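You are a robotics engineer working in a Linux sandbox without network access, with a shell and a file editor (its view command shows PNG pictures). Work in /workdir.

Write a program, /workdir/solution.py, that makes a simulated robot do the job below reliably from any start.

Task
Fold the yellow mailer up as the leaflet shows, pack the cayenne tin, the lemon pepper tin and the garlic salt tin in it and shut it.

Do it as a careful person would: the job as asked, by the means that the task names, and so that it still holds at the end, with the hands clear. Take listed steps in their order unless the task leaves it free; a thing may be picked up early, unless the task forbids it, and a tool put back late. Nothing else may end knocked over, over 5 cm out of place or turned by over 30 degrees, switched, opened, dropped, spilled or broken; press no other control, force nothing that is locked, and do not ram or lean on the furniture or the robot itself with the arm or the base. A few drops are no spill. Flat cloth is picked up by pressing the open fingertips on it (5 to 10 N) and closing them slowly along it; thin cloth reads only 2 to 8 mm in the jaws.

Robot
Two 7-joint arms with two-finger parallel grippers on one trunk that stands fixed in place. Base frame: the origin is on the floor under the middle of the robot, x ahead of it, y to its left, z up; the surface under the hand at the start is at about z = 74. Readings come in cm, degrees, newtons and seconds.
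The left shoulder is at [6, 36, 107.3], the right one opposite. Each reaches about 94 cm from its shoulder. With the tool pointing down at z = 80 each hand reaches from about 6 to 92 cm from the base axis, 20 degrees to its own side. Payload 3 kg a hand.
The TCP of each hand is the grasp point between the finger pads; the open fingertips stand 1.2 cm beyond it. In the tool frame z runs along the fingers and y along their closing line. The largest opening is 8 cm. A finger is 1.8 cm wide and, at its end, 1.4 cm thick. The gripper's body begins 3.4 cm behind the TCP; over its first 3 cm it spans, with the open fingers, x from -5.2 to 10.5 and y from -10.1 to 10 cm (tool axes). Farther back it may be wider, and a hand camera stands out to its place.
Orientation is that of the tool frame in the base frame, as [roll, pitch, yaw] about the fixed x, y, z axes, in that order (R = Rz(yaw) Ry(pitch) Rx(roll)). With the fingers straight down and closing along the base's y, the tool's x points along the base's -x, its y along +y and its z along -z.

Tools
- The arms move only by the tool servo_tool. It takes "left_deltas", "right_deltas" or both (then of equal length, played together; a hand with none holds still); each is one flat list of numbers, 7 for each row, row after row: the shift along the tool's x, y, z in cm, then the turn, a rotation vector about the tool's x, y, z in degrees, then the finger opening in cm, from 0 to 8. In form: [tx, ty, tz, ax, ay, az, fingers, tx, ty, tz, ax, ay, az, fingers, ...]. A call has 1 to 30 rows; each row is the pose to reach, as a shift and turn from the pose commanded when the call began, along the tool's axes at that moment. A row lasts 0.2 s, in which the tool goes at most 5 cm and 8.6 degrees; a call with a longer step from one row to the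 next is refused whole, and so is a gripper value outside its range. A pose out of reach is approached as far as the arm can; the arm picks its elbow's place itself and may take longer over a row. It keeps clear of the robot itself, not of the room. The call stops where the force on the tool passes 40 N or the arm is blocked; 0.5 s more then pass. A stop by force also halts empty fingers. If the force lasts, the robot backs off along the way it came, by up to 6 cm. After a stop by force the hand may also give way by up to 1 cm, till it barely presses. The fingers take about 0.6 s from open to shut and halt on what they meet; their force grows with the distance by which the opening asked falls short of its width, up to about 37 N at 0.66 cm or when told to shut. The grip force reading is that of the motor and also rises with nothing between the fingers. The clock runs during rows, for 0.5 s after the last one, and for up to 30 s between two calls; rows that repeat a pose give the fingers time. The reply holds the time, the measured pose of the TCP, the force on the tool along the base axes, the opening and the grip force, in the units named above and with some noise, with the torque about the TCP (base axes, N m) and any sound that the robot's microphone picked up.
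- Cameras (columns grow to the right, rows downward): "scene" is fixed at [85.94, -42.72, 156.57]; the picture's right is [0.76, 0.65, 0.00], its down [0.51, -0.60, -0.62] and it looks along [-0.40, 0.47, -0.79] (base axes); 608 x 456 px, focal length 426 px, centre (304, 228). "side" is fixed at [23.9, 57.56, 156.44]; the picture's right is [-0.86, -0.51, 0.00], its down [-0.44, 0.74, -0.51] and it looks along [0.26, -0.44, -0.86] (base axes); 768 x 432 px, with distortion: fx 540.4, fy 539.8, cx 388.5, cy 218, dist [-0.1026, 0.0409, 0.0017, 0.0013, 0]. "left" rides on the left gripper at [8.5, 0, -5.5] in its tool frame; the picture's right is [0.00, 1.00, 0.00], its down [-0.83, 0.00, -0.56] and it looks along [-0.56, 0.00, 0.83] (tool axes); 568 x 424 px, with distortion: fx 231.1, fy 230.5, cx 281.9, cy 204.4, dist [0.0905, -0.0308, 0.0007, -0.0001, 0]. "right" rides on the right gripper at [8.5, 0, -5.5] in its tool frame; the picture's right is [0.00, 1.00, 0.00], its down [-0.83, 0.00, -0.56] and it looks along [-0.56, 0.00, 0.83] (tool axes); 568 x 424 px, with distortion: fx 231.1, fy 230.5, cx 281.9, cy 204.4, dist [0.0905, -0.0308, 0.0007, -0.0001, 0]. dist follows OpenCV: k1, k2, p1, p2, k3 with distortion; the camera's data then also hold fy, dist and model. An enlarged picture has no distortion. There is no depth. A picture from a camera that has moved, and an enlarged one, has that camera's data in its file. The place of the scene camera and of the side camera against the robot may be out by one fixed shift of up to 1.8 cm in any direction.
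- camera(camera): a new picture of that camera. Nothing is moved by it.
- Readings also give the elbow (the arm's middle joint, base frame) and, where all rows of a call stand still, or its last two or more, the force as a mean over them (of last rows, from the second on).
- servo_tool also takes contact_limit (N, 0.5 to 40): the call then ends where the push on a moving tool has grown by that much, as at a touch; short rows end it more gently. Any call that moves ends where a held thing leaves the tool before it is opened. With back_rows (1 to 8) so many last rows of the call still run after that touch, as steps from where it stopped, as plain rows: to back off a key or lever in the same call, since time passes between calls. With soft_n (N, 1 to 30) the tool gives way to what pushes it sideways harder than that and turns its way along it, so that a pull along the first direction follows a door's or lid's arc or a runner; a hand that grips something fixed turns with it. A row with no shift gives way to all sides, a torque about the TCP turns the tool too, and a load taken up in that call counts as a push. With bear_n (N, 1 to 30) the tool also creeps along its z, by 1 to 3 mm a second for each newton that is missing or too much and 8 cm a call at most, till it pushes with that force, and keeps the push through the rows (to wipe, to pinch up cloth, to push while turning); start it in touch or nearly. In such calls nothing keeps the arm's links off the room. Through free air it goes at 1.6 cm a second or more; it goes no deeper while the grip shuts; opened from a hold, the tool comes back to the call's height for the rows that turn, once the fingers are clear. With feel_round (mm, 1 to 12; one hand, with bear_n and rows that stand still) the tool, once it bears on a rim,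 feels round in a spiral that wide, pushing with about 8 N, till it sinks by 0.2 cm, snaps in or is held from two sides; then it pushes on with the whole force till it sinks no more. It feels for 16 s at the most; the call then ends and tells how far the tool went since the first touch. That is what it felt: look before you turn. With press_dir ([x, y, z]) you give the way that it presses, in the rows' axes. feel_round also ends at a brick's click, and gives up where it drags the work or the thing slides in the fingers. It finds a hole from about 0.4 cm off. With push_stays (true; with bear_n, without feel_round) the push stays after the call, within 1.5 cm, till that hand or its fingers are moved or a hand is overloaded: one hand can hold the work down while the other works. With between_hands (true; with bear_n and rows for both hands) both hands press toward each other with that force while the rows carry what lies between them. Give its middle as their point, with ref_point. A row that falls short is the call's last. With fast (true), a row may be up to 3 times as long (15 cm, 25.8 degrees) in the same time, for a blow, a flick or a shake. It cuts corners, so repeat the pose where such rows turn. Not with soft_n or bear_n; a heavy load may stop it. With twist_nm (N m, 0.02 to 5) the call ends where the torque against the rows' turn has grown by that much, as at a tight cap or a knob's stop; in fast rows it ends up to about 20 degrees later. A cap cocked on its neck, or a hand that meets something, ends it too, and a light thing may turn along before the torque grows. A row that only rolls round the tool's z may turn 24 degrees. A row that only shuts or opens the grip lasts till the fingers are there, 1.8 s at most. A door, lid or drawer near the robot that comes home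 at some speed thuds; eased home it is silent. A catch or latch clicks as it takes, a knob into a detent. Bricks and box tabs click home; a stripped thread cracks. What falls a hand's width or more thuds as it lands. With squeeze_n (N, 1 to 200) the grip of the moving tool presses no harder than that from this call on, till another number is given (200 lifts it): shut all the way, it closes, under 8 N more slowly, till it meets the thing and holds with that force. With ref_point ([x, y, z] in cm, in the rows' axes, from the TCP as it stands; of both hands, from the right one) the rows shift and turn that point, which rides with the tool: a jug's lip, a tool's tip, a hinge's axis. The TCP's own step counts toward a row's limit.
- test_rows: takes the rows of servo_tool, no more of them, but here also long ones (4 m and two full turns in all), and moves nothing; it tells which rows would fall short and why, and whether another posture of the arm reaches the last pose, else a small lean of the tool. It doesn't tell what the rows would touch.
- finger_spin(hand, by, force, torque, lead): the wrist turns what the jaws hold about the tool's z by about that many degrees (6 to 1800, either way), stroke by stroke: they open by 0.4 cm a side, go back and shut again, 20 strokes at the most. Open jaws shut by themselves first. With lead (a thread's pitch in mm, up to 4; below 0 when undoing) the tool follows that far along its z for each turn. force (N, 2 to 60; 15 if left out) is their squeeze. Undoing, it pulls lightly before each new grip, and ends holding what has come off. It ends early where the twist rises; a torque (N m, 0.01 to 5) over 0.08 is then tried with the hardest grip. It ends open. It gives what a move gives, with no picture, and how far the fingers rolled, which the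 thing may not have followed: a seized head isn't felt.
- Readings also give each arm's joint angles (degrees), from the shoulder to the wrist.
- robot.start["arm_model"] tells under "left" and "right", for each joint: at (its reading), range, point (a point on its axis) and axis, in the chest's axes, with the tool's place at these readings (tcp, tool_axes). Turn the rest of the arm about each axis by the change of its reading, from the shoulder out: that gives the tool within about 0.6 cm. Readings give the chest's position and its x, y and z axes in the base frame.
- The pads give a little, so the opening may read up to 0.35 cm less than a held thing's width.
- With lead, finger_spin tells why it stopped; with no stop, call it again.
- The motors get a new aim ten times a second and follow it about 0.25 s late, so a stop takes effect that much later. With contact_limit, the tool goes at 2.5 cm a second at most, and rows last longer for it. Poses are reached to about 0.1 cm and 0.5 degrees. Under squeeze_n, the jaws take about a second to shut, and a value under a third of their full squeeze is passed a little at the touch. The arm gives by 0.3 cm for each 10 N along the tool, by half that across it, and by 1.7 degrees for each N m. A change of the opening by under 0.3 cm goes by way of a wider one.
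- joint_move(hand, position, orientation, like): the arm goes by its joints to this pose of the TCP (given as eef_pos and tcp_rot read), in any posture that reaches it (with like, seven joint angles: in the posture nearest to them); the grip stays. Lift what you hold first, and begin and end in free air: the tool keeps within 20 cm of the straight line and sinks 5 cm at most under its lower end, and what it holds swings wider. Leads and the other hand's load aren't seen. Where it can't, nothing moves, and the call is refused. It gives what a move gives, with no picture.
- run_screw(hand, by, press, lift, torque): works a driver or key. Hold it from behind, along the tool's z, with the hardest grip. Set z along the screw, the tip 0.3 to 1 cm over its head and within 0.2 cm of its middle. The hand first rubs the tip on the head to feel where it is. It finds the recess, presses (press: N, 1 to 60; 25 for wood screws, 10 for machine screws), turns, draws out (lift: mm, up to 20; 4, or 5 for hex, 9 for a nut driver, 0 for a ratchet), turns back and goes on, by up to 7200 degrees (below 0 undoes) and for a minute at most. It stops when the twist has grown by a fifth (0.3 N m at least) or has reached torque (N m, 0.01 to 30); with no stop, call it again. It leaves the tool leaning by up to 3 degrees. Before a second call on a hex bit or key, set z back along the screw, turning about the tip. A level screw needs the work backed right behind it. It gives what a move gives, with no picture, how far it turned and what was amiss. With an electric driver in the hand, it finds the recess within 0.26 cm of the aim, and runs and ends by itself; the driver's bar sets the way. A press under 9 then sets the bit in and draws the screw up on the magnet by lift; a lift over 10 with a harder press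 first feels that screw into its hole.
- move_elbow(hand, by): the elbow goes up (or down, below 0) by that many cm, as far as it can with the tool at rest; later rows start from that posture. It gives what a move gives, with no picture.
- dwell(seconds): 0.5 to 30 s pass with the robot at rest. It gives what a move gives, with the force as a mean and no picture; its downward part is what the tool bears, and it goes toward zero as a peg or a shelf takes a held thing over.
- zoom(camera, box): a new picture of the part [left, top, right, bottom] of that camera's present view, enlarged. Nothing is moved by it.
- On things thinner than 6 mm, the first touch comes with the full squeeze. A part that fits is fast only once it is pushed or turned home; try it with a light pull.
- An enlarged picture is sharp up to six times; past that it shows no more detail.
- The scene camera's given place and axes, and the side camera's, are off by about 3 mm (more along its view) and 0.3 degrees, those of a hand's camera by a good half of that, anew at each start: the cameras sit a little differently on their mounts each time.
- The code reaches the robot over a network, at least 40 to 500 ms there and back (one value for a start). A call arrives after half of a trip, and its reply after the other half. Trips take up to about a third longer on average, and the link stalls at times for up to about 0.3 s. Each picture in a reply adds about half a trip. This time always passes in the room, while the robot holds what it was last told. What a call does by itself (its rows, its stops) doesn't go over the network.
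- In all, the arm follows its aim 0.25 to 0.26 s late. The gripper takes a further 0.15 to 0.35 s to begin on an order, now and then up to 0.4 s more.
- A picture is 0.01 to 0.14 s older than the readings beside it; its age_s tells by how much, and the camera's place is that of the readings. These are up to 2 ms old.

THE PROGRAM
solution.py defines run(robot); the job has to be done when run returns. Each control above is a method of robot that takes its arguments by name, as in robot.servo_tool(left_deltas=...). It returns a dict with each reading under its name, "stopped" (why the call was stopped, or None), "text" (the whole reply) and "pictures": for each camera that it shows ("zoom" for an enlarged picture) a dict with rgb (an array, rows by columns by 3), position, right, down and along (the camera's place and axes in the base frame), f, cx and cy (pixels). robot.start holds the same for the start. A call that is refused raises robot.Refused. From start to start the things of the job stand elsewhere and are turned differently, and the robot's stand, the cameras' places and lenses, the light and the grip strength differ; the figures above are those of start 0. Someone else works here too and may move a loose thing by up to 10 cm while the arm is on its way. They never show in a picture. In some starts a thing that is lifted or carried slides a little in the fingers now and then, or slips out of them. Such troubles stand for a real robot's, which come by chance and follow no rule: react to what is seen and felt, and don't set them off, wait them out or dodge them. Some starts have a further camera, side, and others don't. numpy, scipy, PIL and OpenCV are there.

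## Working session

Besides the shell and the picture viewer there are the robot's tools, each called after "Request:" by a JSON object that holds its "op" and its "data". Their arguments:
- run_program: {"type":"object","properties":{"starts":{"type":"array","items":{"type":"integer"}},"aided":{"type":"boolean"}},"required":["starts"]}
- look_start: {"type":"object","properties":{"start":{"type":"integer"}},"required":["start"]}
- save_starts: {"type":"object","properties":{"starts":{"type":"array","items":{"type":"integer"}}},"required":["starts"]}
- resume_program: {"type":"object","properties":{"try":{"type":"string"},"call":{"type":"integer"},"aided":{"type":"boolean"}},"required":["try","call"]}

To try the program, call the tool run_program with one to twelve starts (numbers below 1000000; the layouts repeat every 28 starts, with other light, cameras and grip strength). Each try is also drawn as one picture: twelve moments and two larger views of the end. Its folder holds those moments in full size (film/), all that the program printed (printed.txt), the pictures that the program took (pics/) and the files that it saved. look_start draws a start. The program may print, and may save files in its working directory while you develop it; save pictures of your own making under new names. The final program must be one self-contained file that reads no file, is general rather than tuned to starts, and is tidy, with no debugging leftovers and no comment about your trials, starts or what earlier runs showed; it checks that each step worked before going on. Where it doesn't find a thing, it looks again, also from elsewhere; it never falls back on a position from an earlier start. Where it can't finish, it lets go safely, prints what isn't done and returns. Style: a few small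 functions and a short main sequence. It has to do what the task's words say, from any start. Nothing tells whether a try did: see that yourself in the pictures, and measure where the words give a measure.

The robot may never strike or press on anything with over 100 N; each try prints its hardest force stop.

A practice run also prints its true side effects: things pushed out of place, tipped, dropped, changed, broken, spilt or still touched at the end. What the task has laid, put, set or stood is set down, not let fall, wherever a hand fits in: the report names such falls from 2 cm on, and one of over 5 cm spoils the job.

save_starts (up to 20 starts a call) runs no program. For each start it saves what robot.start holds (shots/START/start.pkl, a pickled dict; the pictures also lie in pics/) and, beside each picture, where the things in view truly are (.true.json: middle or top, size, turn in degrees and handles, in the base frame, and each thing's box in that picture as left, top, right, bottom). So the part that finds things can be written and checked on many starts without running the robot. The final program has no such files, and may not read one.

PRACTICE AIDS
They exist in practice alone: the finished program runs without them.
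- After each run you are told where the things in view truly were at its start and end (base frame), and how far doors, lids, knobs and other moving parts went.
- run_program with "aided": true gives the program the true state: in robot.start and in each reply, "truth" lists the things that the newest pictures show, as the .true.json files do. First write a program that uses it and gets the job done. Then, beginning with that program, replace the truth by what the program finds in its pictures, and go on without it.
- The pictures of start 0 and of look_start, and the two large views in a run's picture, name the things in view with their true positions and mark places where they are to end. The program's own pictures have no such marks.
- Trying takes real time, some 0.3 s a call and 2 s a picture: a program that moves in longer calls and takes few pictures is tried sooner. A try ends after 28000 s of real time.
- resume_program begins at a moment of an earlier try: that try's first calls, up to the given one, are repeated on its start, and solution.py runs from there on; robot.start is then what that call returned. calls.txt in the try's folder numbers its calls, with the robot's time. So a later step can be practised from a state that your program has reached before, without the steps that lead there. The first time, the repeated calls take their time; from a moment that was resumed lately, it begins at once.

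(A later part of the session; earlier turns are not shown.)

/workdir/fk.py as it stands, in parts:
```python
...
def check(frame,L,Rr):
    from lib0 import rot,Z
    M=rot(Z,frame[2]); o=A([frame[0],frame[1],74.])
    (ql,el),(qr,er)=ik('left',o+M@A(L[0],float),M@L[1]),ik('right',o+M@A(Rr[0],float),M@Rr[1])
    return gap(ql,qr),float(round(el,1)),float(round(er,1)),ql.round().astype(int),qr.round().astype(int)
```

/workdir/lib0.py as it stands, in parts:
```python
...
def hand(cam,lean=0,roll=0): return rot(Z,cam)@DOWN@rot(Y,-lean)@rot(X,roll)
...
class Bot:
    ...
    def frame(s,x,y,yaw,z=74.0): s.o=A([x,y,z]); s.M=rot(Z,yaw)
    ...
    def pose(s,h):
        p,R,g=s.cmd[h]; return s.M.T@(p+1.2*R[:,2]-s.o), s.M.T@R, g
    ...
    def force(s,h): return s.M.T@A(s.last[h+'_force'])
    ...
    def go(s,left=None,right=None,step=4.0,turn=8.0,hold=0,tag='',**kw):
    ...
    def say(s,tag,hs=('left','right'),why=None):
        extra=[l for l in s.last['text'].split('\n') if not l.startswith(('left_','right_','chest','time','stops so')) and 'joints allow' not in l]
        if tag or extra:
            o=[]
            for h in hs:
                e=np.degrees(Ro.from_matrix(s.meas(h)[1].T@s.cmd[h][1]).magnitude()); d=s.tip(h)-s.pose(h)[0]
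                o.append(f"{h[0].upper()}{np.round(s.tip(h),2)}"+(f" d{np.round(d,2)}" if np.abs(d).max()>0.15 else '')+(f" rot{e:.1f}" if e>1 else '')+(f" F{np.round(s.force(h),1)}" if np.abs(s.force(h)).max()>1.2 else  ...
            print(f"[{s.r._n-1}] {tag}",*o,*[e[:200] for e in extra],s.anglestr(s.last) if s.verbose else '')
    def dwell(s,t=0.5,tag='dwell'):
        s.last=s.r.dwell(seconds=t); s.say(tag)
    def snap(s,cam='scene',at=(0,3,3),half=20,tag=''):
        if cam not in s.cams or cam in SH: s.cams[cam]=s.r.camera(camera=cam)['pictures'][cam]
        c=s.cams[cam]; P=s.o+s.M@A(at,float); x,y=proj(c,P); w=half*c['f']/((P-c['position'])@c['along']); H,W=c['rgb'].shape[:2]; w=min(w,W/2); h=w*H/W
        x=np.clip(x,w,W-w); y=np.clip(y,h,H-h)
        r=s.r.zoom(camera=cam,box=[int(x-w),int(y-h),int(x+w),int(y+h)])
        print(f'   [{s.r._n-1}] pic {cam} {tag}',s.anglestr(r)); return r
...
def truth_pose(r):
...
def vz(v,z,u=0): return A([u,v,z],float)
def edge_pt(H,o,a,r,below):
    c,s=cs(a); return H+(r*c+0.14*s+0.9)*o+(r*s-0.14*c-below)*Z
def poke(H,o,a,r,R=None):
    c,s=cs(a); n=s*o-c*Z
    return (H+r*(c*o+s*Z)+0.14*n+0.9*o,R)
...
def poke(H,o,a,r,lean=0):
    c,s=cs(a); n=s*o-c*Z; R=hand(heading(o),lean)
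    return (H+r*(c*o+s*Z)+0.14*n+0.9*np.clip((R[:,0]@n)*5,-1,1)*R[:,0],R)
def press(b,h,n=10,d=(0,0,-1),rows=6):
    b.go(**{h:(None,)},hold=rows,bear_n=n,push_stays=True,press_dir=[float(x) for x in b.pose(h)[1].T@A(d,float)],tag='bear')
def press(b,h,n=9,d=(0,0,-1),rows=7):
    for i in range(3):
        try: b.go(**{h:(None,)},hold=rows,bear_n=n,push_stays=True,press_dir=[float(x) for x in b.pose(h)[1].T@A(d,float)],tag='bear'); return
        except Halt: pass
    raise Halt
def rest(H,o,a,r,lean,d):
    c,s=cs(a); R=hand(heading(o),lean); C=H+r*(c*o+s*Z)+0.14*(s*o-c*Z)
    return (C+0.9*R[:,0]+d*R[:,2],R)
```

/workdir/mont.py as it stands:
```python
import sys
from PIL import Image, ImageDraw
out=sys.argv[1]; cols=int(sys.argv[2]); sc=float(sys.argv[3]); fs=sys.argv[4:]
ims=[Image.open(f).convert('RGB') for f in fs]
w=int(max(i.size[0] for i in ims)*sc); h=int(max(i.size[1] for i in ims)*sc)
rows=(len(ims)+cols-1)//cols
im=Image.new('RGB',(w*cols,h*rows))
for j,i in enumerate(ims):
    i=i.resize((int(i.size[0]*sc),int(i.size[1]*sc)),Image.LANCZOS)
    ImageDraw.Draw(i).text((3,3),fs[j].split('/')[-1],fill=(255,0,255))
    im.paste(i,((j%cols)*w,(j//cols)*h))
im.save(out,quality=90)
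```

```bash
cd /workdir; ls; cat lib0.py; cat mk.sh; cat last.sh
```

```text
fitgap.py
fk.py
gapdata.pkl
geo.py
job.tmp
last.sh
lay.py
lib0.py
mk.sh
mont.py
ortho.py
pics
runs
shots
solution.py
start0
summ.py
tab.py
import numpy as np, cv2, time
from scipy.spatial.transform import Rotation as Ro
A=np.array
np.set_printoptions(suppress=True)
def unit(v): v=A(v,float); return v/np.linalg.norm(v)
def rot(ax,deg): return Ro.from_rotvec(unit(ax)*np.radians(deg)).as_matrix()
def cs(a): return np.cos(np.radians(a)),np.sin(np.radians(a))
def heading(o): return np.degrees(np.arctan2(o[1],o[0]))
def wrap(a,mid=0): return (a-mid+180)%360-180+mid
X,Y,Z=np.eye(3)
DOWN=np.diag([1.,-1,-1])
def hand(cam,lean=0,roll=0): return rot(Z,cam)@DOWN@rot(Y,-lean)@rot(X,roll)
def tilt(R,toward,deg): return rot(np.cross(Z,[*cs(toward),0]),deg)@R
def split(R):
    ax=np.cross(-Z,R[:,2]); n=np.linalg.norm(ax); sw=ax/n*np.arctan2(n,-R[2,2]) if n>1e-9 else ax
    return heading((Ro.from_rotvec(-sw).as_matrix()@R)[:,0]),sw
def join(tw,sw): return Ro.from_rotvec(sw).as_matrix()@rot(Z,tw)@DOWN
def proj(c,P):
    d=A(P,float)-c['position']; z=d@c['along']; x=d@c['right']/z; y=d@c['down']/z
    if 'dist' in c:
        k1,k2,p1,p2,k3=c['dist']; r2=x*x+y*y; k=1+k1*r2+k2*r2*r2
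        x,y=x*k+2*p1*x*y+p2*(r2+2*x*x), y*k+p1*(r2+2*y*y)+2*p2*x*y
    return c['cx']+c['f']*x, c['cy']+c.get('fy',c['f'])*y
SH={'left':A([6,36,107.3]),'right':A([6,-36,107.3])}
class Bot:
    joints=False; verbose=True
    def __init__(s,robot):
        s.r=robot; s.last=robot.start; s.o=np.zeros(3); s.M=np.eye(3); s.cmd={}; s.var={}; s.cams=dict(robot.start.get('pictures') or {})
        if 'left_eef_pos' not in s.last: s.last=robot.dwell(seconds=0.5)
        for h in SH: s.sync(h); s.cmd[h][2]=float(np.clip(s.last[h+'_grip_width'],0,8))
    def frame(s,x,y,yaw,z=74.0): s.o=A([x,y,z]); s.M=rot(Z,yaw)
    def meas(s,h):
        R=Ro.from_euler('xyz',s.last[h+'_tcp_rot'],degrees=True).as_matrix(); return A(s.last[h+'_eef_pos']),R
    def sync(s,h):
        p,R=s.meas(h); s.cmd[h]=[p,R,s.cmd[h][2] if h in s.cmd else 8.0]; s.var[h]=3.
    def pose(s,h):
        p,R,g=s.cmd[h]; return s.M.T@(p+1.2*R[:,2]-s.o), s.M.T@R, g
    def tip(s,h):
        p,R=s.meas(h); return s.M.T@(p+1.2*R[:,2]-s.o)
    def force(s,h): return s.M.T@A(s.last[h+'_force'])
    def turn(s,h,R0,R1,t1):
        a,b=split(R0)[0],split(R1)[0]; d=wrap(b-a)
        if abs(d)<50: return d
        j7=s.last[h+'_joint angles'][6]; sg=1 if h=='left' else -1
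        daz=heading(t1-SH[h])-heading(s.meas(h)[0]-SH[h]); d0=wrap(a-split(s.meas(h)[1])[0])
        return min((d,d-360,d+360),key=lambda x:abs(j7+sg*(d0+x-daz)+45))
    def go(s,left=None,right=None,step=4.0,turn=8.0,hold=0,tag='',**kw):
        paths={h:([w] if isinstance(w,tuple) else list(w)) for h,w in (('left',left),('right',right)) if w is not None}
        n=max(len(w) for w in paths.values()); rows={h:[] for h in paths}; cur={h:list(s.cmd[h]) for h in paths}
        for i in range(n):
            tg={};k=1
            for h,w in paths.items():
                t,R,g=(tuple(w[min(i,len(w)-1)])+(None,None))[:3]
                R0=cur[h][1]; R=R0 if R is None else s.M@R; g=cur[h][2] if g is None else g
                t0=cur[h][0]+1.2*R0[:,2]; t=t0 if t is None else s.o+s.M@A(t,float)
                a,sw=split(R0); da=s.turn(h,R0,R,t); ds=split(R)[1]-sw
                tg[h]=(t0,t,a,da,sw,ds,g); k=max(k,int(np.ceil(np.linalg.norm(t-t0)/step-1e-6)),int(np.ceil((np.degrees(np.linalg.norm(ds))+abs(da))/turn-1e-6)))
            for h,(t0,t,a,da,sw,ds,g) in tg.items():
                for f in np.arange(1,k+1)/k:
                    R=join(a+da*f,sw+ds*f); rows[h].append([t0+(t-t0)*f-1.2*R[:,2],R,g])
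                cur[h]=rows[h][-1]
        for h in rows: rows[h]+= [rows[h][-1]]*hold
        for a in range(0,len(rows[h]),30):
            args={}
            for h in rows:
                p0,R0,_=s.cmd[h]
                args[h+'_deltas']=[float(x) for p,R,g in rows[h][a:a+30] for x in (*(R0.T@(p-p0)),*Ro.from_matrix(R0.T@R).as_rotvec(degrees=True),g)]
            s.last=s.r.servo_tool(**args,**kw)
            for h in rows: s.cmd[h]=list(rows[h][a:a+30][-1])
            why=s.last['stopped'] or ('short' if 'short by' in s.last['text'] else None)
            if why or 'bear_n' in kw or 'soft_n' in kw:
                for h in (s.cmd if s.last['stopped'] else rows): s.sync(h)
            else:
                for h in rows:
                    if np.linalg.norm(s.force(h))<1.5 and s.tip(h)[2]>0.8:
                        k=s.var[h]/(s.var[h]+1); s.var[h]*=1-k; p,R=s.meas(h)
                        s.cmd[h][0]=s.cmd[h][0]+k*(p-s.cmd[h][0]); s.cmd[h][1]=Ro.from_rotvec(k*Ro.from_matrix(R@s.cmd[h][1].T).as_rotvec()).as_matrix()@s.cmd[h][1]
            if why: break
        s.say(tag,list(rows),why)
        if why and s.strict and 'contact_limit' not in kw: raise Halt
        return why
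    strict=True
    def say(s,tag,hs=('left','right'),why=None):
        extra=[l for l in s.last['text'].split('\n') if not l.startswith(('left_','right_','chest','time','stops so')) and 'joints allow' not in l]
        if tag or extra:
            o=[]
            for h in hs:
                e=np.degrees(Ro.from_matrix(s.meas(h)[1].T@s.cmd[h][1]).magnitude()); d=s.tip(h)-s.pose(h)[0]
                o.append(f"{h[0].upper()}{np.round(s.tip(h),2)}"+(f" d{np.round(d,2)}" if np.abs(d).max()>0.15 else '')+(f" rot{e:.1f}" if e>1 else '')+(f" F{np.round(s.force(h),1)}" if np.abs(s.force(h)).max()>1.2 else '')+(f" g{s.last[h+'_grip_width']}" if abs(s.last[h+'_grip_width']-s.cmd[h][2])>0.05 else '')+(' q%s'%np.round(s.last[h+'_joint angles']).astype(int) if s.joints or why else ''))
            print(f"[{s.r._n-1}] {tag}",*o,*[e[:200] for e in extra],s.anglestr(s.last) if s.verbose else '')
    def dwell(s,t=0.5,tag='dwell'):
        s.last=s.r.dwell(seconds=t); s.say(tag)
    def snap(s,cam='scene',at=(0,3,3),half=20,tag=''):
        if cam not in s.cams or cam in SH: s.cams[cam]=s.r.camera(camera=cam)['pictures'][cam]
        c=s.cams[cam]; P=s.o+s.M@A(at,float); x,y=proj(c,P); w=half*c['f']/((P-c['position'])@c['along']); H,W=c['rgb'].shape[:2]; w=min(w,W/2); h=w*H/W
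        x=np.clip(x,w,W-w); y=np.clip(y,h,H-h)
        r=s.r.zoom(camera=cam,box=[int(x-w),int(y-h),int(x+w),int(y+h)])
        print(f'   [{s.r._n-1}] pic {cam} {tag}',s.anglestr(r)); return r
    shown={}
    def anglestr(s,r):
        o=[]
        for t in r.get('truth') or []:
            if 'now' in t: k=''.join(w[0] for w in t['name'].split()[2:])+('' if 'wing' not in t['name'] else 'g'); v='%d'%round(t['now'])
            elif t['name']=='yellow mailer': k='M'; v='%.1f,%.1f,%.1f'%truth_pose(r)+(f" tilt{t['tilt']}" if t['tilt'] else '')
            else: continue
            if s.shown.get(k,'0')!=v: o.append(k+'='+v); s.shown[k]=v
        return ' '.join(sorted(o))
class Halt(Exception): pass
def truth_pose(r):
    th={t['name'].replace('yellow mailer','').strip():t for t in r['truth']}
    loc={'front wall':(0,-5.15),'back wall':(0,5.15),'left outer wall':(-9.82,0),'right outer wall':(9.82,0)}
    a=[(0,0)];q=[th['']['centre'][:2]]
    for n,p in loc.items():
        if n in th: a.append(p); q.append(th[n]['pivot'][:2])
    for s,sg in (('left',-1),('right',1)):
        if s+' wall top' in th and s+' outer wall' in th and abs(th[s+' outer wall']['now'])<3: a.append((15.74*sg,0)); q.append(th[s+' wall top']['pivot'][:2])
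    if len(a)<2: return (*q[0],th['']['yaw'])
    a=A(a,float)@[1,1j]; q=A(q)@[1,1j]; e=np.sum((q-q.mean())*np.conj(a-a.mean())); e/=abs(e); o=q.mean()-e*a.mean()
    return o.real,o.imag,np.degrees(np.angle(e))
def touch(R,point,n,half=(0.9,1.4)):
    n=A(n,float); c=-sum(np.clip((R[:,i]@n)*6,-1,1)*half[i]*R[:,i] for i in (0,1))
    return A(point,float)-c
def chain(angles,lens,v0=5.15):
    p=A([0,v0,0.14]); a=0
    for t,l in zip(angles,lens):
        a+=t; c,s=cs(a); p=p+l*A([0,c,s])
    return p,A([0,s,-c])
def vz(v,z,u=0): return A([u,v,z],float)
def edge_pt(H,o,a,r,below):
    c,s=cs(a); return H+(r*c+0.14*s+0.9)*o+(r*s-0.14*c-below)*Z
def poke(H,o,a,r,R=None):
    c,s=cs(a); n=s*o-c*Z
    return (H+r*(c*o+s*Z)+0.14*n+0.9*o,R)
def run(robot):
    b=Bot(robot)
    try: job(b,robot)
    except Halt:
        print('HALT'); b.snap('side'); b.snap('scene')
def poke(H,o,a,r,lean=0):
    c,s=cs(a); n=s*o-c*Z; R=hand(heading(o),lean)
    return (H+r*(c*o+s*Z)+0.14*n+0.9*np.clip((R[:,0]@n)*5,-1,1)*R[:,0],R)
def press(b,h,n=10,d=(0,0,-1),rows=6):
    b.go(**{h:(None,)},hold=rows,bear_n=n,push_stays=True,press_dir=[float(x) for x in b.pose(h)[1].T@A(d,float)],tag='bear')
def press(b,h,n=9,d=(0,0,-1),rows=7):
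    for i in range(3):
        try: b.go(**{h:(None,)},hold=rows,bear_n=n,push_stays=True,press_dir=[float(x) for x in b.pose(h)[1].T@A(d,float)],tag='bear'); return
        except Halt: pass
    raise Halt
def rest(H,o,a,r,lean,d):
    c,s=cs(a); R=hand(heading(o),lean); C=H+r*(c*o+s*Z)+0.14*(s*o-c*Z)
    return (C+0.9*R[:,0]+d*R[:,2],R)
#!/bin/bash
cat /workdir/lib0.py - > /workdir/solution.py
#!/bin/bash
# last.sh N cols scale : montage of the last N program pictures of the newest run
d=$(ls -d runs/* | tail -1); python3 mont.py pics/b.jpg ${2:-2} ${3:-1} $(ls $d/pics/*.png | grep -v '/000_' | tail -${1:-2})
```

```bash
cd /workdir; tail -n 70 solution.py; cat fk.py; ls runs | tail -5; ls runs/038_start14
```

```text
    def anglestr(s,r):
        o=[]
        for t in r.get('truth') or []:
            if 'now' in t: k=''.join(w[0] for w in t['name'].split()[2:])+('' if 'wing' not in t['name'] else 'g'); v='%d'%round(t['now'])
            elif t['name']=='yellow mailer': k='M'; v='%.1f,%.1f,%.1f'%truth_pose(r)+(f" tilt{t['tilt']}" if t['tilt'] else '')
            else: continue
            if s.shown.get(k,'0')!=v: o.append(k+'='+v); s.shown[k]=v
        return ' '.join(sorted(o))
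class Halt(Exception): pass
def truth_pose(r):
    th={t['name'].replace('yellow mailer','').strip():t for t in r['truth']}
    loc={'front wall':(0,-5.15),'back wall':(0,5.15),'left outer wall':(-9.82,0),'right outer wall':(9.82,0)}
    a=[(0,0)];q=[th['']['centre'][:2]]
    for n,p in loc.items():
        if n in th: a.append(p); q.append(th[n]['pivot'][:2])
    for s,sg in (('left',-1),('right',1)):
        if s+' wall top' in th and s+' outer wall' in th and abs(th[s+' outer wall']['now'])<3: a.append((15.74*sg,0)); q.append(th[s+' wall top']['pivot'][:2])
    if len(a)<2: return (*q[0],th['']['yaw'])
    a=A(a,float)@[1,1j]; q=A(q)@[1,1j]; e=np.sum((q-q.mean())*np.conj(a-a.mean())); e/=abs(e); o=q.mean()-e*a.mean()
    return o.real,o.imag,np.degrees(np.angle(e))
def touch(R,point,n,half=(0.9,1.4)):
    n=A(n,float); c=-sum(np.clip((R[:,i]@n)*6,-1,1)*half[i]*R[:,i] for i in (0,1))
    return A(point,float)-c
def chain(angles,lens,v0=5.15):
    p=A([0,v0,0.14]); a=0
    for t,l in zip(angles,lens):
        a+=t; c,s=cs(a); p=p+l*A([0,c,s])
    return p,A([0,s,-c])
def vz(v,z,u=0): return A([u,v,z],float)
def edge_pt(H,o,a,r,below):
    c,s=cs(a); return H+(r*c+0.14*s+0.9)*o+(r*s-0.14*c-below)*Z
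def poke(H,o,a,r,R=None):
    c,s=cs(a); n=s*o-c*Z
    return (H+r*(c*o+s*Z)+0.14*n+0.9*o,R)
def run(robot):
    b=Bot(robot)
    try: job(b,robot)
    except Halt:
        print('HALT'); b.snap('side'); b.snap('scene')
def poke(H,o,a,r,lean=0):
    c,s=cs(a); n=s*o-c*Z; R=hand(heading(o),lean)
    return (H+r*(c*o+s*Z)+0.14*n+0.9*np.clip((R[:,0]@n)*5,-1,1)*R[:,0],R)
def press(b,h,n=10,d=(0,0,-1),rows=6):
    b.go(**{h:(None,)},hold=rows,bear_n=n,push_stays=True,press_dir=[float(x) for x in b.pose(h)[1].T@A(d,float)],tag='bear')
def press(b,h,n=9,d=(0,0,-1),rows=7):
    for i in range(3):
        try: b.go(**{h:(None,)},hold=rows,bear_n=n,push_stays=True,press_dir=[float(x) for x in b.pose(h)[1].T@A(d,float)],tag='bear'); return
        except Halt: pass
    raise Halt
def rest(H,o,a,r,lean,d):
    c,s=cs(a); R=hand(heading(o),lean); C=H+r*(c*o+s*Z)+0.14*(s*o-c*Z)
    return (C+0.9*R[:,0]+d*R[:,2],R)
def job(b,robot):
    b.frame(*truth_pose(robot.start))
    RL=hand(90); RR=hand(-90,10); H=vz(5.15,0.14); o=Y; L=21.15
    b.go(left=((0,27.8,12),RL,4),right=((0,-2,12),RR,6),tag='above')
    b.go(left=((0,27.8,0.8),),right=((0,-2,0.9),))
    G=lambda w,**k: b.go(left=w,**k)
    press(b,'right',10)
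    G(((0,27.4,0.03),),step=0.2,tag='land')
    p=b.pose('left')[0]
    for i in range(9):
        p=p-0.07*Y; G((p,),hold=1)
        if b.force('left')[1]>5: break
    b.say('pre'); a0=0
    for a in (10,14,18,22,26):
        n=int(np.ceil((a-a0)/4))
        G([(p+edge_pt(H,o,x,L-0.015*x,0.1)-edge_pt(H,o,0,L,0.1),) for x in np.linspace(a0,a,n+1)[1:]],tag='arc %d'%a); a0=a
    G((b.pose('left')[0]+2*Y,),tag='release'); b.dwell(2)
    G((vz(29,1),hand(90,15)),tag='down')
import numpy as np, pickle
from scipy.spatial.transform import Rotation as Ro
AM=pickle.load(open('/workdir/shots/25/start.pkl','rb'))['arm_model']
def fk(h,q,am=AM):
    m=am[h]; R=np.eye(3); t=np.array([0,0,107.3]); P=[];Ax=[]
    for p,a,q0,qq in zip(m['point'],m['axis'],m['at'],q):
        p=np.array(p);a=np.array(a)/np.linalg.norm(a); P.append(R@p+t); Ax.append(R@a)
        r=Ro.from_rotvec(a*np.radians(qq-q0)).as_matrix(); t=t+R@(p-r@p); R=R@r
    return np.array(P),np.array(Ax),R@m['tcp']+t,R@np.array(m['tool_axes']).T
A=np.array
Q0={'left':A([5.,10,2,115,0,52,6]),'right':A([15.,5,5,120,0,53,17])}
def ik(h,tip,R,q=None,n=60):
    q=(Q0[h] if q is None else q).astype(float).copy(); rg=A(AM[h]['range'])
    tgt=A(tip)-1.2*R[:,2]
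    for i in range(n):
        P,Ax,t,Rc=fk(h,q); e=np.r_[tgt-t,20*Ro.from_matrix(R@Rc.T).as_rotvec()]
        if np.abs(e).max()<0.01: break
        J=np.vstack([np.cross(Ax,t-P).T,20*Ax.T]); d=J.T@np.linalg.solve(J@J.T+4*np.eye(6),e)
        d*=min(1,0.25/np.abs(d).max()); q+=np.degrees(d); q[:6]=np.clip(q[:6],rg[:6,0],rg[:6,1])
    q[6]=(q[6]+225)%360-225
    return q,np.abs(e).max()
def spheres(h,q):
    P,Ax,t,R=fk(h,q); W=P[5]; y=Ax[5]*(-1 if h=='left' else 1); f=Ax[4]*np.sign(Ax[4]@(W-P[3])); x,yy,z=R.T; tip=t+1.2*z
    caps=[(P[3]-5*Ax[3],P[3]+5*Ax[3],6.5),(W-36*f,W-23*f,6),(W-22*f+4*y,W-5*f+8.5*y,4),(W,W+8.5*y,5.2),(W,tip-21.9*z,5),(tip-26*z,tip-14*z,4.8),
      (tip-14*z,tip-14*z+6*yy,3.2),(tip-7.6*z-7.5*yy,tip-7.6*z+7.5*yy,3),(tip-7.3*z+9*x,tip-12*z+4*x,1.9),(tip-1.2*z,tip-5*z,1.2),(tip-8*z-3.6*x,tip-8*z-3*x,1.6)]
    return A([[*(a+(b-a)*s),r] for a,b,r in caps for s in np.linspace(0,1,6)])
def gap(ql,qr):
    a,b=spheres('left',ql)[:42],spheres('right',qr)[:42]
    d=np.linalg.norm(a[:,None,:3]-b[None,:,:3],axis=2)-a[:,None,3]-b[None,:,3]; i=np.unravel_index(d.argmin(),d.shape); return float(round(d.min(),1)),int(i[0]//6),int(i[1]//6)
def check(frame,L,Rr):
    from lib0 import rot,Z
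    M=rot(Z,frame[2]); o=A([frame[0],frame[1],74.])
    (ql,el),(qr,er)=ik('left',o+M@A(L[0],float),M@L[1]),ik('right',o+M@A(Rr[0],float),M@Rr[1])
    return gap(ql,qr),float(round(el,1)),float(round(er,1)),ql.round().astype(int),qr.round().astype(int)
034_start14
035_start14
036_start14
037_start14
038_start14
calls.txt
film
film.png
pics
printed.txt
solution.py
```

View /workdir/start0/pics/000_scene.png

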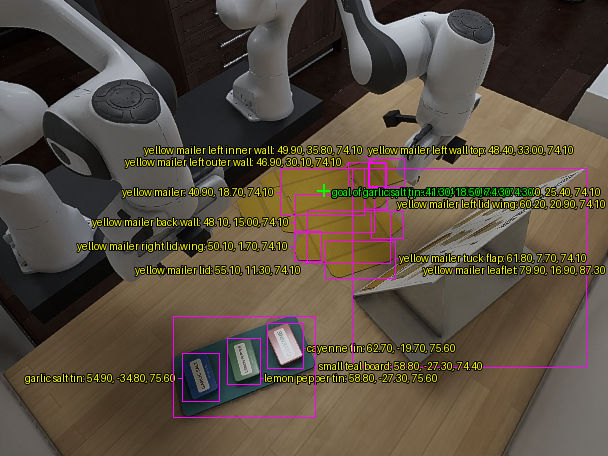

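View /workdir/runs/038_start14/film.png

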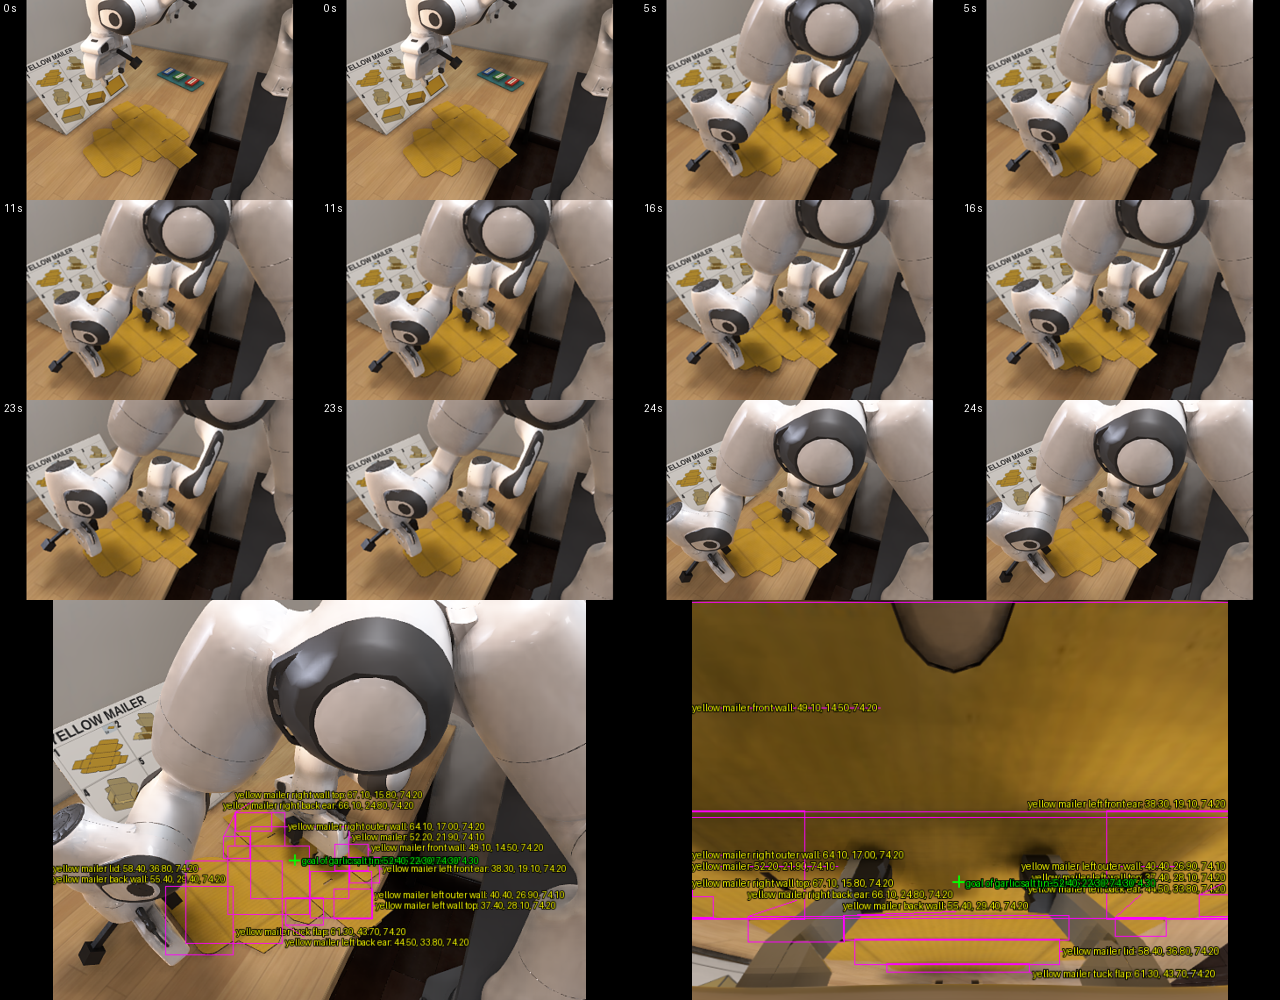

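```bash
cd /workdir; cat runs/038_start14/printed.txt | cut -c1-400; cat runs/038_start14/calls.txt | cut -c1-150; ls pics
```

```text
[1] above L[-0.05 27.79 12.06] R[-0.06 -1.89 12.02] M=52.2,21.9,-22.7
[3] bear R[ 0.02 -2.    0.45] F[ 0.2 -1.9  8.1] M=52.2,22.0,-22.6
[4] land L[-0.04 27.33  0.04] M=52.2,22.0,-22.8
[10] pre L[-0.02 27.2   0.1 ] d[-0.02  0.22  0.07] F[0.  6.2 0.3] R[ 0.02 -2.01  0.45] F[ 0.1 -2.7 10. ] M=52.2,22.0,-22.6
[11] arc 10 L[ 0.01 26.83  3.7 ] d[0.01 0.3  0.02] F[0.9 6.  0.2] M=52.2,21.9,-22.7 bw=5 l=6 tf=2
[12] arc 14 L[ 0.02 26.52  5.14] d[0.02 0.34 0.04] F[-1.2  5.7 -0.2] bw=7 l=8 tf=3
[13] arc 18 L[-0.02 26.03  6.6 ] d[-0.02  0.3   0.11] F[2.  7.4 1.7] bw=9 l=11 tf=4
[14] arc 22 L[-0.01 25.52  7.91] d[-0.01  0.34  0.07] F[-0.8  6.7  1.8] bw=11 l=13 tf=5
[15] arc 26 L[-0.01 24.91  9.17] d[-0.01  0.36  0.03] F[0.4 6.8 1.6] bw=13 l=15 tf=6
[16] release L[-0.09 26.61  9.22] M=52.2,21.9,-22.6 bw=0 l=0 tf=1
[17] dwell L[-0.07 26.61  9.24] R[ 0.04 -2.01  0.46] F[-0.7 -4.4  9.1] 
[18] down L[ 0.01 28.91  1.  ] M=52.2,21.9,-22.5
1 4.0 s servo_tool
2 5.3 s servo_tool
3 7.5 s servo_tool
4 9.1 s servo_tool
5 10.0 s servo_tool
6 11.0 s servo_tool
7 12.0 s servo_tool
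8 13.0 s servo_tool
9 13.9 s servo_tool
10 14.9 s servo_tool
11 16.1 s servo_tool
12 16.9 s servo_tool
13 17.6 s servo_tool
14 18.4 s servo_tool
15 19.2 s servo_tool
16 20.1 s servo_tool
17 22.6 s dwell
18 23.9 s servo_tool
a.jpg
b.jpg
ov0.jpg
ov1.jpg
```

```bash
cd /workdir; cat > /tmp/c.py <<'E'
from fk import *
from lib0 import *
H=vz(5.15,0.14)
for fr in ((52.2,21.9,-23),(45,22,0)):
  for hu,hl in ((0,10),(0,20),(-5,20),(0,30)):
    Rr=((hu,-3,0.4),hand(-90,hl))
    o=[]
    for a,r,l in ((60,19,45),(90,19,45),(95,12,45),(95,5,45),(115,5,30),(115,5,45)):
        o.append(check(fr,poke(H,Y,a,r,l),Rr)[:3])
    print(fr,hu,hl,[(g[0][0],g[1]) for g in o])
E
PYTHONPATH=. python3 /tmp/c.py
./mk.sh <<'E'
def job(b,robot):
    b.frame(*truth_pose(robot.start))
    RL=hand(90); RR=hand(-90,15); H=vz(5.15,0.14); o=Y; L=21.15
    b.go(left=((0,27.8,12),RL,4),right=((0,-3,12),RR,6),tag='above')
    b.go(left=((0,27.8,0.8),),right=((0,-3,1.0),))
    G=lambda w,**k: b.go(left=w,**k)
    press(b,'right',10)
    G(((0,27.4,0.03),),step=0.2,tag='land')
    p=b.pose('left')[0]
    for i in range(9):
        p=p-0.07*Y; G((p,),hold=1)
        if b.force('left')[1]>5: break
    b.say('pre'); a0=0
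    for a in (14,26,30,34,38,42):
        n=int(np.ceil((a-a0)/4))
        G([(p+edge_pt(H,o,x,L-0.015*x-0.0006*max(x-20,0)**2,0.1)-edge_pt(H,o,0,L,0.1),) for x in np.linspace(a0,a,n+1)[1:]],tag='arc %d'%a); a0=a
    b.dwell(2); b.snap('side')
    G((b.pose('left')[0]+3*Y,),tag='release'); b.dwell(1)
    G([(vz(29,12),),(vz(29,3),hand(90,20))],tag='down'); b.snap('side',(0,15,3))
E
```

```text
Traceback (most recent call last):
  File "/tmp/c.py", line 2, in <module>
    from lib0 import *
  File "/workdir/lib0.py", line 1, in <module>
    import numpy as np, cv2, time
ModuleNotFoundError: No module named 'cv2'
```

Request:
{"op": "run_program", "data": {"starts": [14], "aided": true}}

```text
start 14: the program ran to its end; ended at 27 s after 22 calls; force stops 0; side effects: fry mailer is still touched; picture: runs/039_start14/film.png
truly, at the start (base frame, cm): yellow mailer middle [52.2, 21.9, 74.1], turned -23.0 degrees; cayenne tin middle [47.2, -18.7, 75.6], turned -105.0 degrees; yellow mailer inside top [52.4, 22.3, 74.3], turned -23.0 degrees; lemon pepper tin middle [55.3, -21.3, 75.6], turned -110.0 degrees; garlic salt tin middle [63.4, -24.0, 75.6], turned -104.0 degrees; yellow mailer back wall middle [55.3, 29.4, 74.1], turned to -0.0 degrees (shut 90.0, open 0.0); yellow mailer right back ear middle [66.1, 24.7, 74.1], turned to 0.0 degrees (shut 90.0, open 0.0); yellow mailer right lid wing middle [68.4, 32.6, 74.1], turned to 0.0 degrees (shut 90.0, open 0.0); yellow mailer lid middle [58.4, 36.7, 74.1], turned to -0.0 degrees (shut 90.0, open 0.0); yellow mailer right outer wall middle [64.0, 17.0, 74.1], turned to -0.0 degrees (shut 90.0, open 0.0); yellow mailer right wall top middle [67.0, 15.7, 74.1], turned to -0.0 degrees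 (shut 90.0, open 0.0); yellow mailer tuck flap middle [61.3, 43.7, 74.1], turned to -0.0 degrees (shut 90.0, open 0.0); yellow mailer right inner wall middle [70.0, 14.5, 74.1], turned to -0.0 degrees (shut 90.0, open 0.0); yellow mailer left back ear middle [44.4, 33.8, 74.1], turned to 0.0 degrees (shut 90.0, open 0.0); yellow mailer left lid wing middle [48.4, 40.9, 74.1], turned to 0.0 degrees (shut 90.0, open 0.0); yellow mailer front wall middle [49.1, 14.5, 74.1], turned to 0.0 degrees (shut 90.0, open 0.0)
truly, at the end (base frame, cm): yellow mailer middle [52.3, 22.0, 74.1], turned -23.0 degrees; cayenne tin middle [47.2, -18.7, 75.6], turned -105.0 degrees; yellow mailer inside top [52.4, 22.3, 74.3], turned -23.0 degrees; lemon pepper tin middle [55.3, -21.3, 75.6], turned -110.0 degrees; yellow mailer front wall middle [49.1, 14.5, 74.2], turned to 0.4 degrees (shut 90.0, open 0.0); yellow mailer tuck flap middle [61.4, 43.7, 75.7], turned to 0.3 degrees (shut 90.0, open 0.0); yellow mailer back wall middle [55.4, 29.4, 74.2], turned to 0.1 degrees (shut 90.0, open 0.0); yellow mailer left front ear middle [38.4, 19.2, 74.2], turned to 0.0 degrees (shut 90.0, open 0.0); yellow mailer right front ear middle [60.0, 10.1, 74.2], turned to 0.0 degrees (shut 90.0, open 0.0); yellow mailer left outer wall middle [40.5, 26.9, 74.2], turned to 0.0 degrees (shut 90.0, open 0.0); yellow mailer right outer wall middle [64.1, 17.0, 74.2], turned to 0.0 degrees (shut 90.0, open 0.0); yellow mailer lid middle [58.5, 36.7, 74.8], turned to 7.0 degrees (shut 90.0, open 0.0); yellow mailer left back ear middle [44.5, 33.8, 74.2], turned to 0.0 degrees (shut 90.0, open 0.0); yellow mailer right back ear middle [66.2, 24.8, 74.2], turned to 0.0 degrees (shut 90.0, open 0.0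); yellow mailer left wall top middle [37.4, 28.2, 74.2], turned to -0.0 degrees (shut 90.0, open 0.0); yellow mailer right wall top middle [67.1, 15.7, 74.2], turned to -0.0 degrees (shut 90.0, open 0.0)
truly, parts that move: yellow mailer back wall turns from 90 (shut) to 0 (open) degrees: -0 at the start, -0 to 11.6 on the way, 0.1 at the end; yellow mailer right back ear turns from 90 (shut) to 0 (open) degrees: 0 at the start, 0 to 0 on the way, 0 at the end; yellow mailer right lid wing turns from 90 (shut) to 0 (open) degrees: 0 at the start, 0 to 0 on the way, -0 at the end; yellow mailer lid turns from 90 (shut) to 0 (open) degrees: -0 at the start, -0 to 28.7 on the way, 7 at the end; yellow mailer right outer wall turns from 90 (shut) to 0 (open) degrees: -0 at the start, -0 to -0 on the way, 0 at the end; yellow mailer right wall top turns from 90 (shut) to 0 (open) degrees: -0 at the start, -0 to -0 on the way, -0 at the end; yellow mailer tuck flap turns from 90 (shut) to 0 (open) degrees: -0 at the start, -0 to 6.8 on the way, 0.3 at the end; yellow mailer right inner wall turns from 90 (shut) to 0 (open) degrees: -0 at the start, -0 to -0 on the way, -0 at the end
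[1] above L[ 0.02 27.81 12.1 ] R[-0.02 -2.94 12.04] M=52.2,21.9,-22.7
[3] bear R[-0.07 -2.94  0.54] F[-0.6 -3.4  9.4] M=52.2,22.0,-22.7
[4] land L[-0.02 27.4   0.02] F[ 0.4 -0.7  2.4] 
[10] pre L[ 0.02 27.21  0.04] d[0.02 0.23 0.01] F[-0.2  6.7  0.3] R[-0.06 -2.97  0.55] F[-0.4 -2.4 10.5] M=52.2,21.9,-22.8
[11] arc 14 L[ 0.01 26.52  5.19] d[0.01 0.34 0.09] F[1.4 6.2 0.9] bw=7 l=8 tf=3
[12] arc 26 L[-0.01 24.87  9.18] d[-0.01  0.33  0.04] F[-1.7  7.   1.8] bw=12 l=17 tf=7
[13] arc 30 L[-0.01 23.96 10.39] d[-0.01  0.19  0.02] F[1.9 6.1 2.8] bw=10 l=25
[14] arc 34 L[ 0.04 23.1  11.51] d[ 0.04  0.18 -0.02] F[-0.6  5.1  2.3] bw=11 l=29
[15] arc 38 L[-0.08 22.01 12.38] d[-0.06  0.02 -0.16] M=52.3,21.9,-22.7 bw=0 l=7 tf=0
[16] arc 42 L[-0.07 21.06 13.55] M=52.3,22.0,-22.7
[17] dwell L[-0.07 21.03 13.6 ] R[-0.04 -2.92  0.54] F[ 0.5 -3.3 10.1] 
   [18] pic side  
[19] release L[-0.04 23.93 13.63] 
[20] dwell L[-0.05 23.91 13.61] R[-0.04 -2.92  0.54] F[ 0.4 -1.9 10. ] 
[21] down L[-0.   28.85  2.98] 
   [22] pic side
```

```bash
cd /workdir; cp /tmp/c.py c.py; python3 c.py
./mk.sh <<'E'
def job(b,robot):
    b.frame(52.25,21.95,-22.7)
    H=vz(5.15,0.14); o=Y; L=21.1
    G=lambda w,**k: b.go(left=w,**k)
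    G([(vz(28.5,0.5),hand(90,20)),(vz(26.7,0.5),)],step=1,tag='under')
    for a,l in ((8,25),(12,35),(20,45),(30,50),(45,50)):
        G(rest(H,o,a,L,l,1.8),step=1.5,tag='rest %d'%a)
    b.snap('side',(0,12,8),25)
    for a,r in ((60,19),(75,18.5),(88,18.5)):
        G(poke(H,o,a,r,50),step=1.5,tag='poke %d'%a)
    b.snap('side',(0,8,8),25)
    for a,r in ((88,12),(88,5),(100,5),(112,5)):
        G(poke(H,o,a,r,45),step=1.5,tag='poke %d %d'%(a,r))
    b.snap('side',(0,5,8),25); b.snap('scene',(0,5,8),25)
E
```

```text
(52.2, 21.9, -23) 0 10 [(22.5, 0.0), (13.7, 0.0), (11.6, 0.0), (10.2, 0.0), (2.3, 0.0), (8.5, 0.0)]
(52.2, 21.9, -23) 0 20 [(25.7, 0.0), (17.5, 0.0), (14.3, 0.0), (13.6, 0.0), (6.8, 0.0), (11.9, 0.0)]
(52.2, 21.9, -23) -5 20 [(26.0, 0.0), (18.0, 0.0), (14.8, 0.0), (14.1, 0.0), (7.6, 0.0), (12.5, 0.0)]
(52.2, 21.9, -23) 0 30 [(28.1, 0.0), (20.7, 0.0), (16.7, 0.0), (15.9, 0.0), (10.6, 0.0), (14.1, 0.0)]
(45, 22, 0) 0 10 [(22.5, 0.0), (13.7, 0.0), (11.6, 0.0), (11.0, 0.0), (2.6, 0.0), (9.3, 0.0)]
(45, 22, 0) 0 20 [(25.7, 0.0), (17.5, 0.0), (14.3, 0.0), (13.6, 0.0), (7.0, 0.0), (11.9, 0.0)]
(45, 22, 0) -5 20 [(26.0, 0.0), (18.0, 0.0), (14.8, 0.0), (14.1, 0.0), (8.3, 0.0), (12.5, 0.0)]
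(45, 22, 0) 0 30 [(28.1, 0.0), (20.7, 0.0), (16.7, 0.0), (15.9, 0.0), (10.8, 0.0), (14.1, 0.0)]
```

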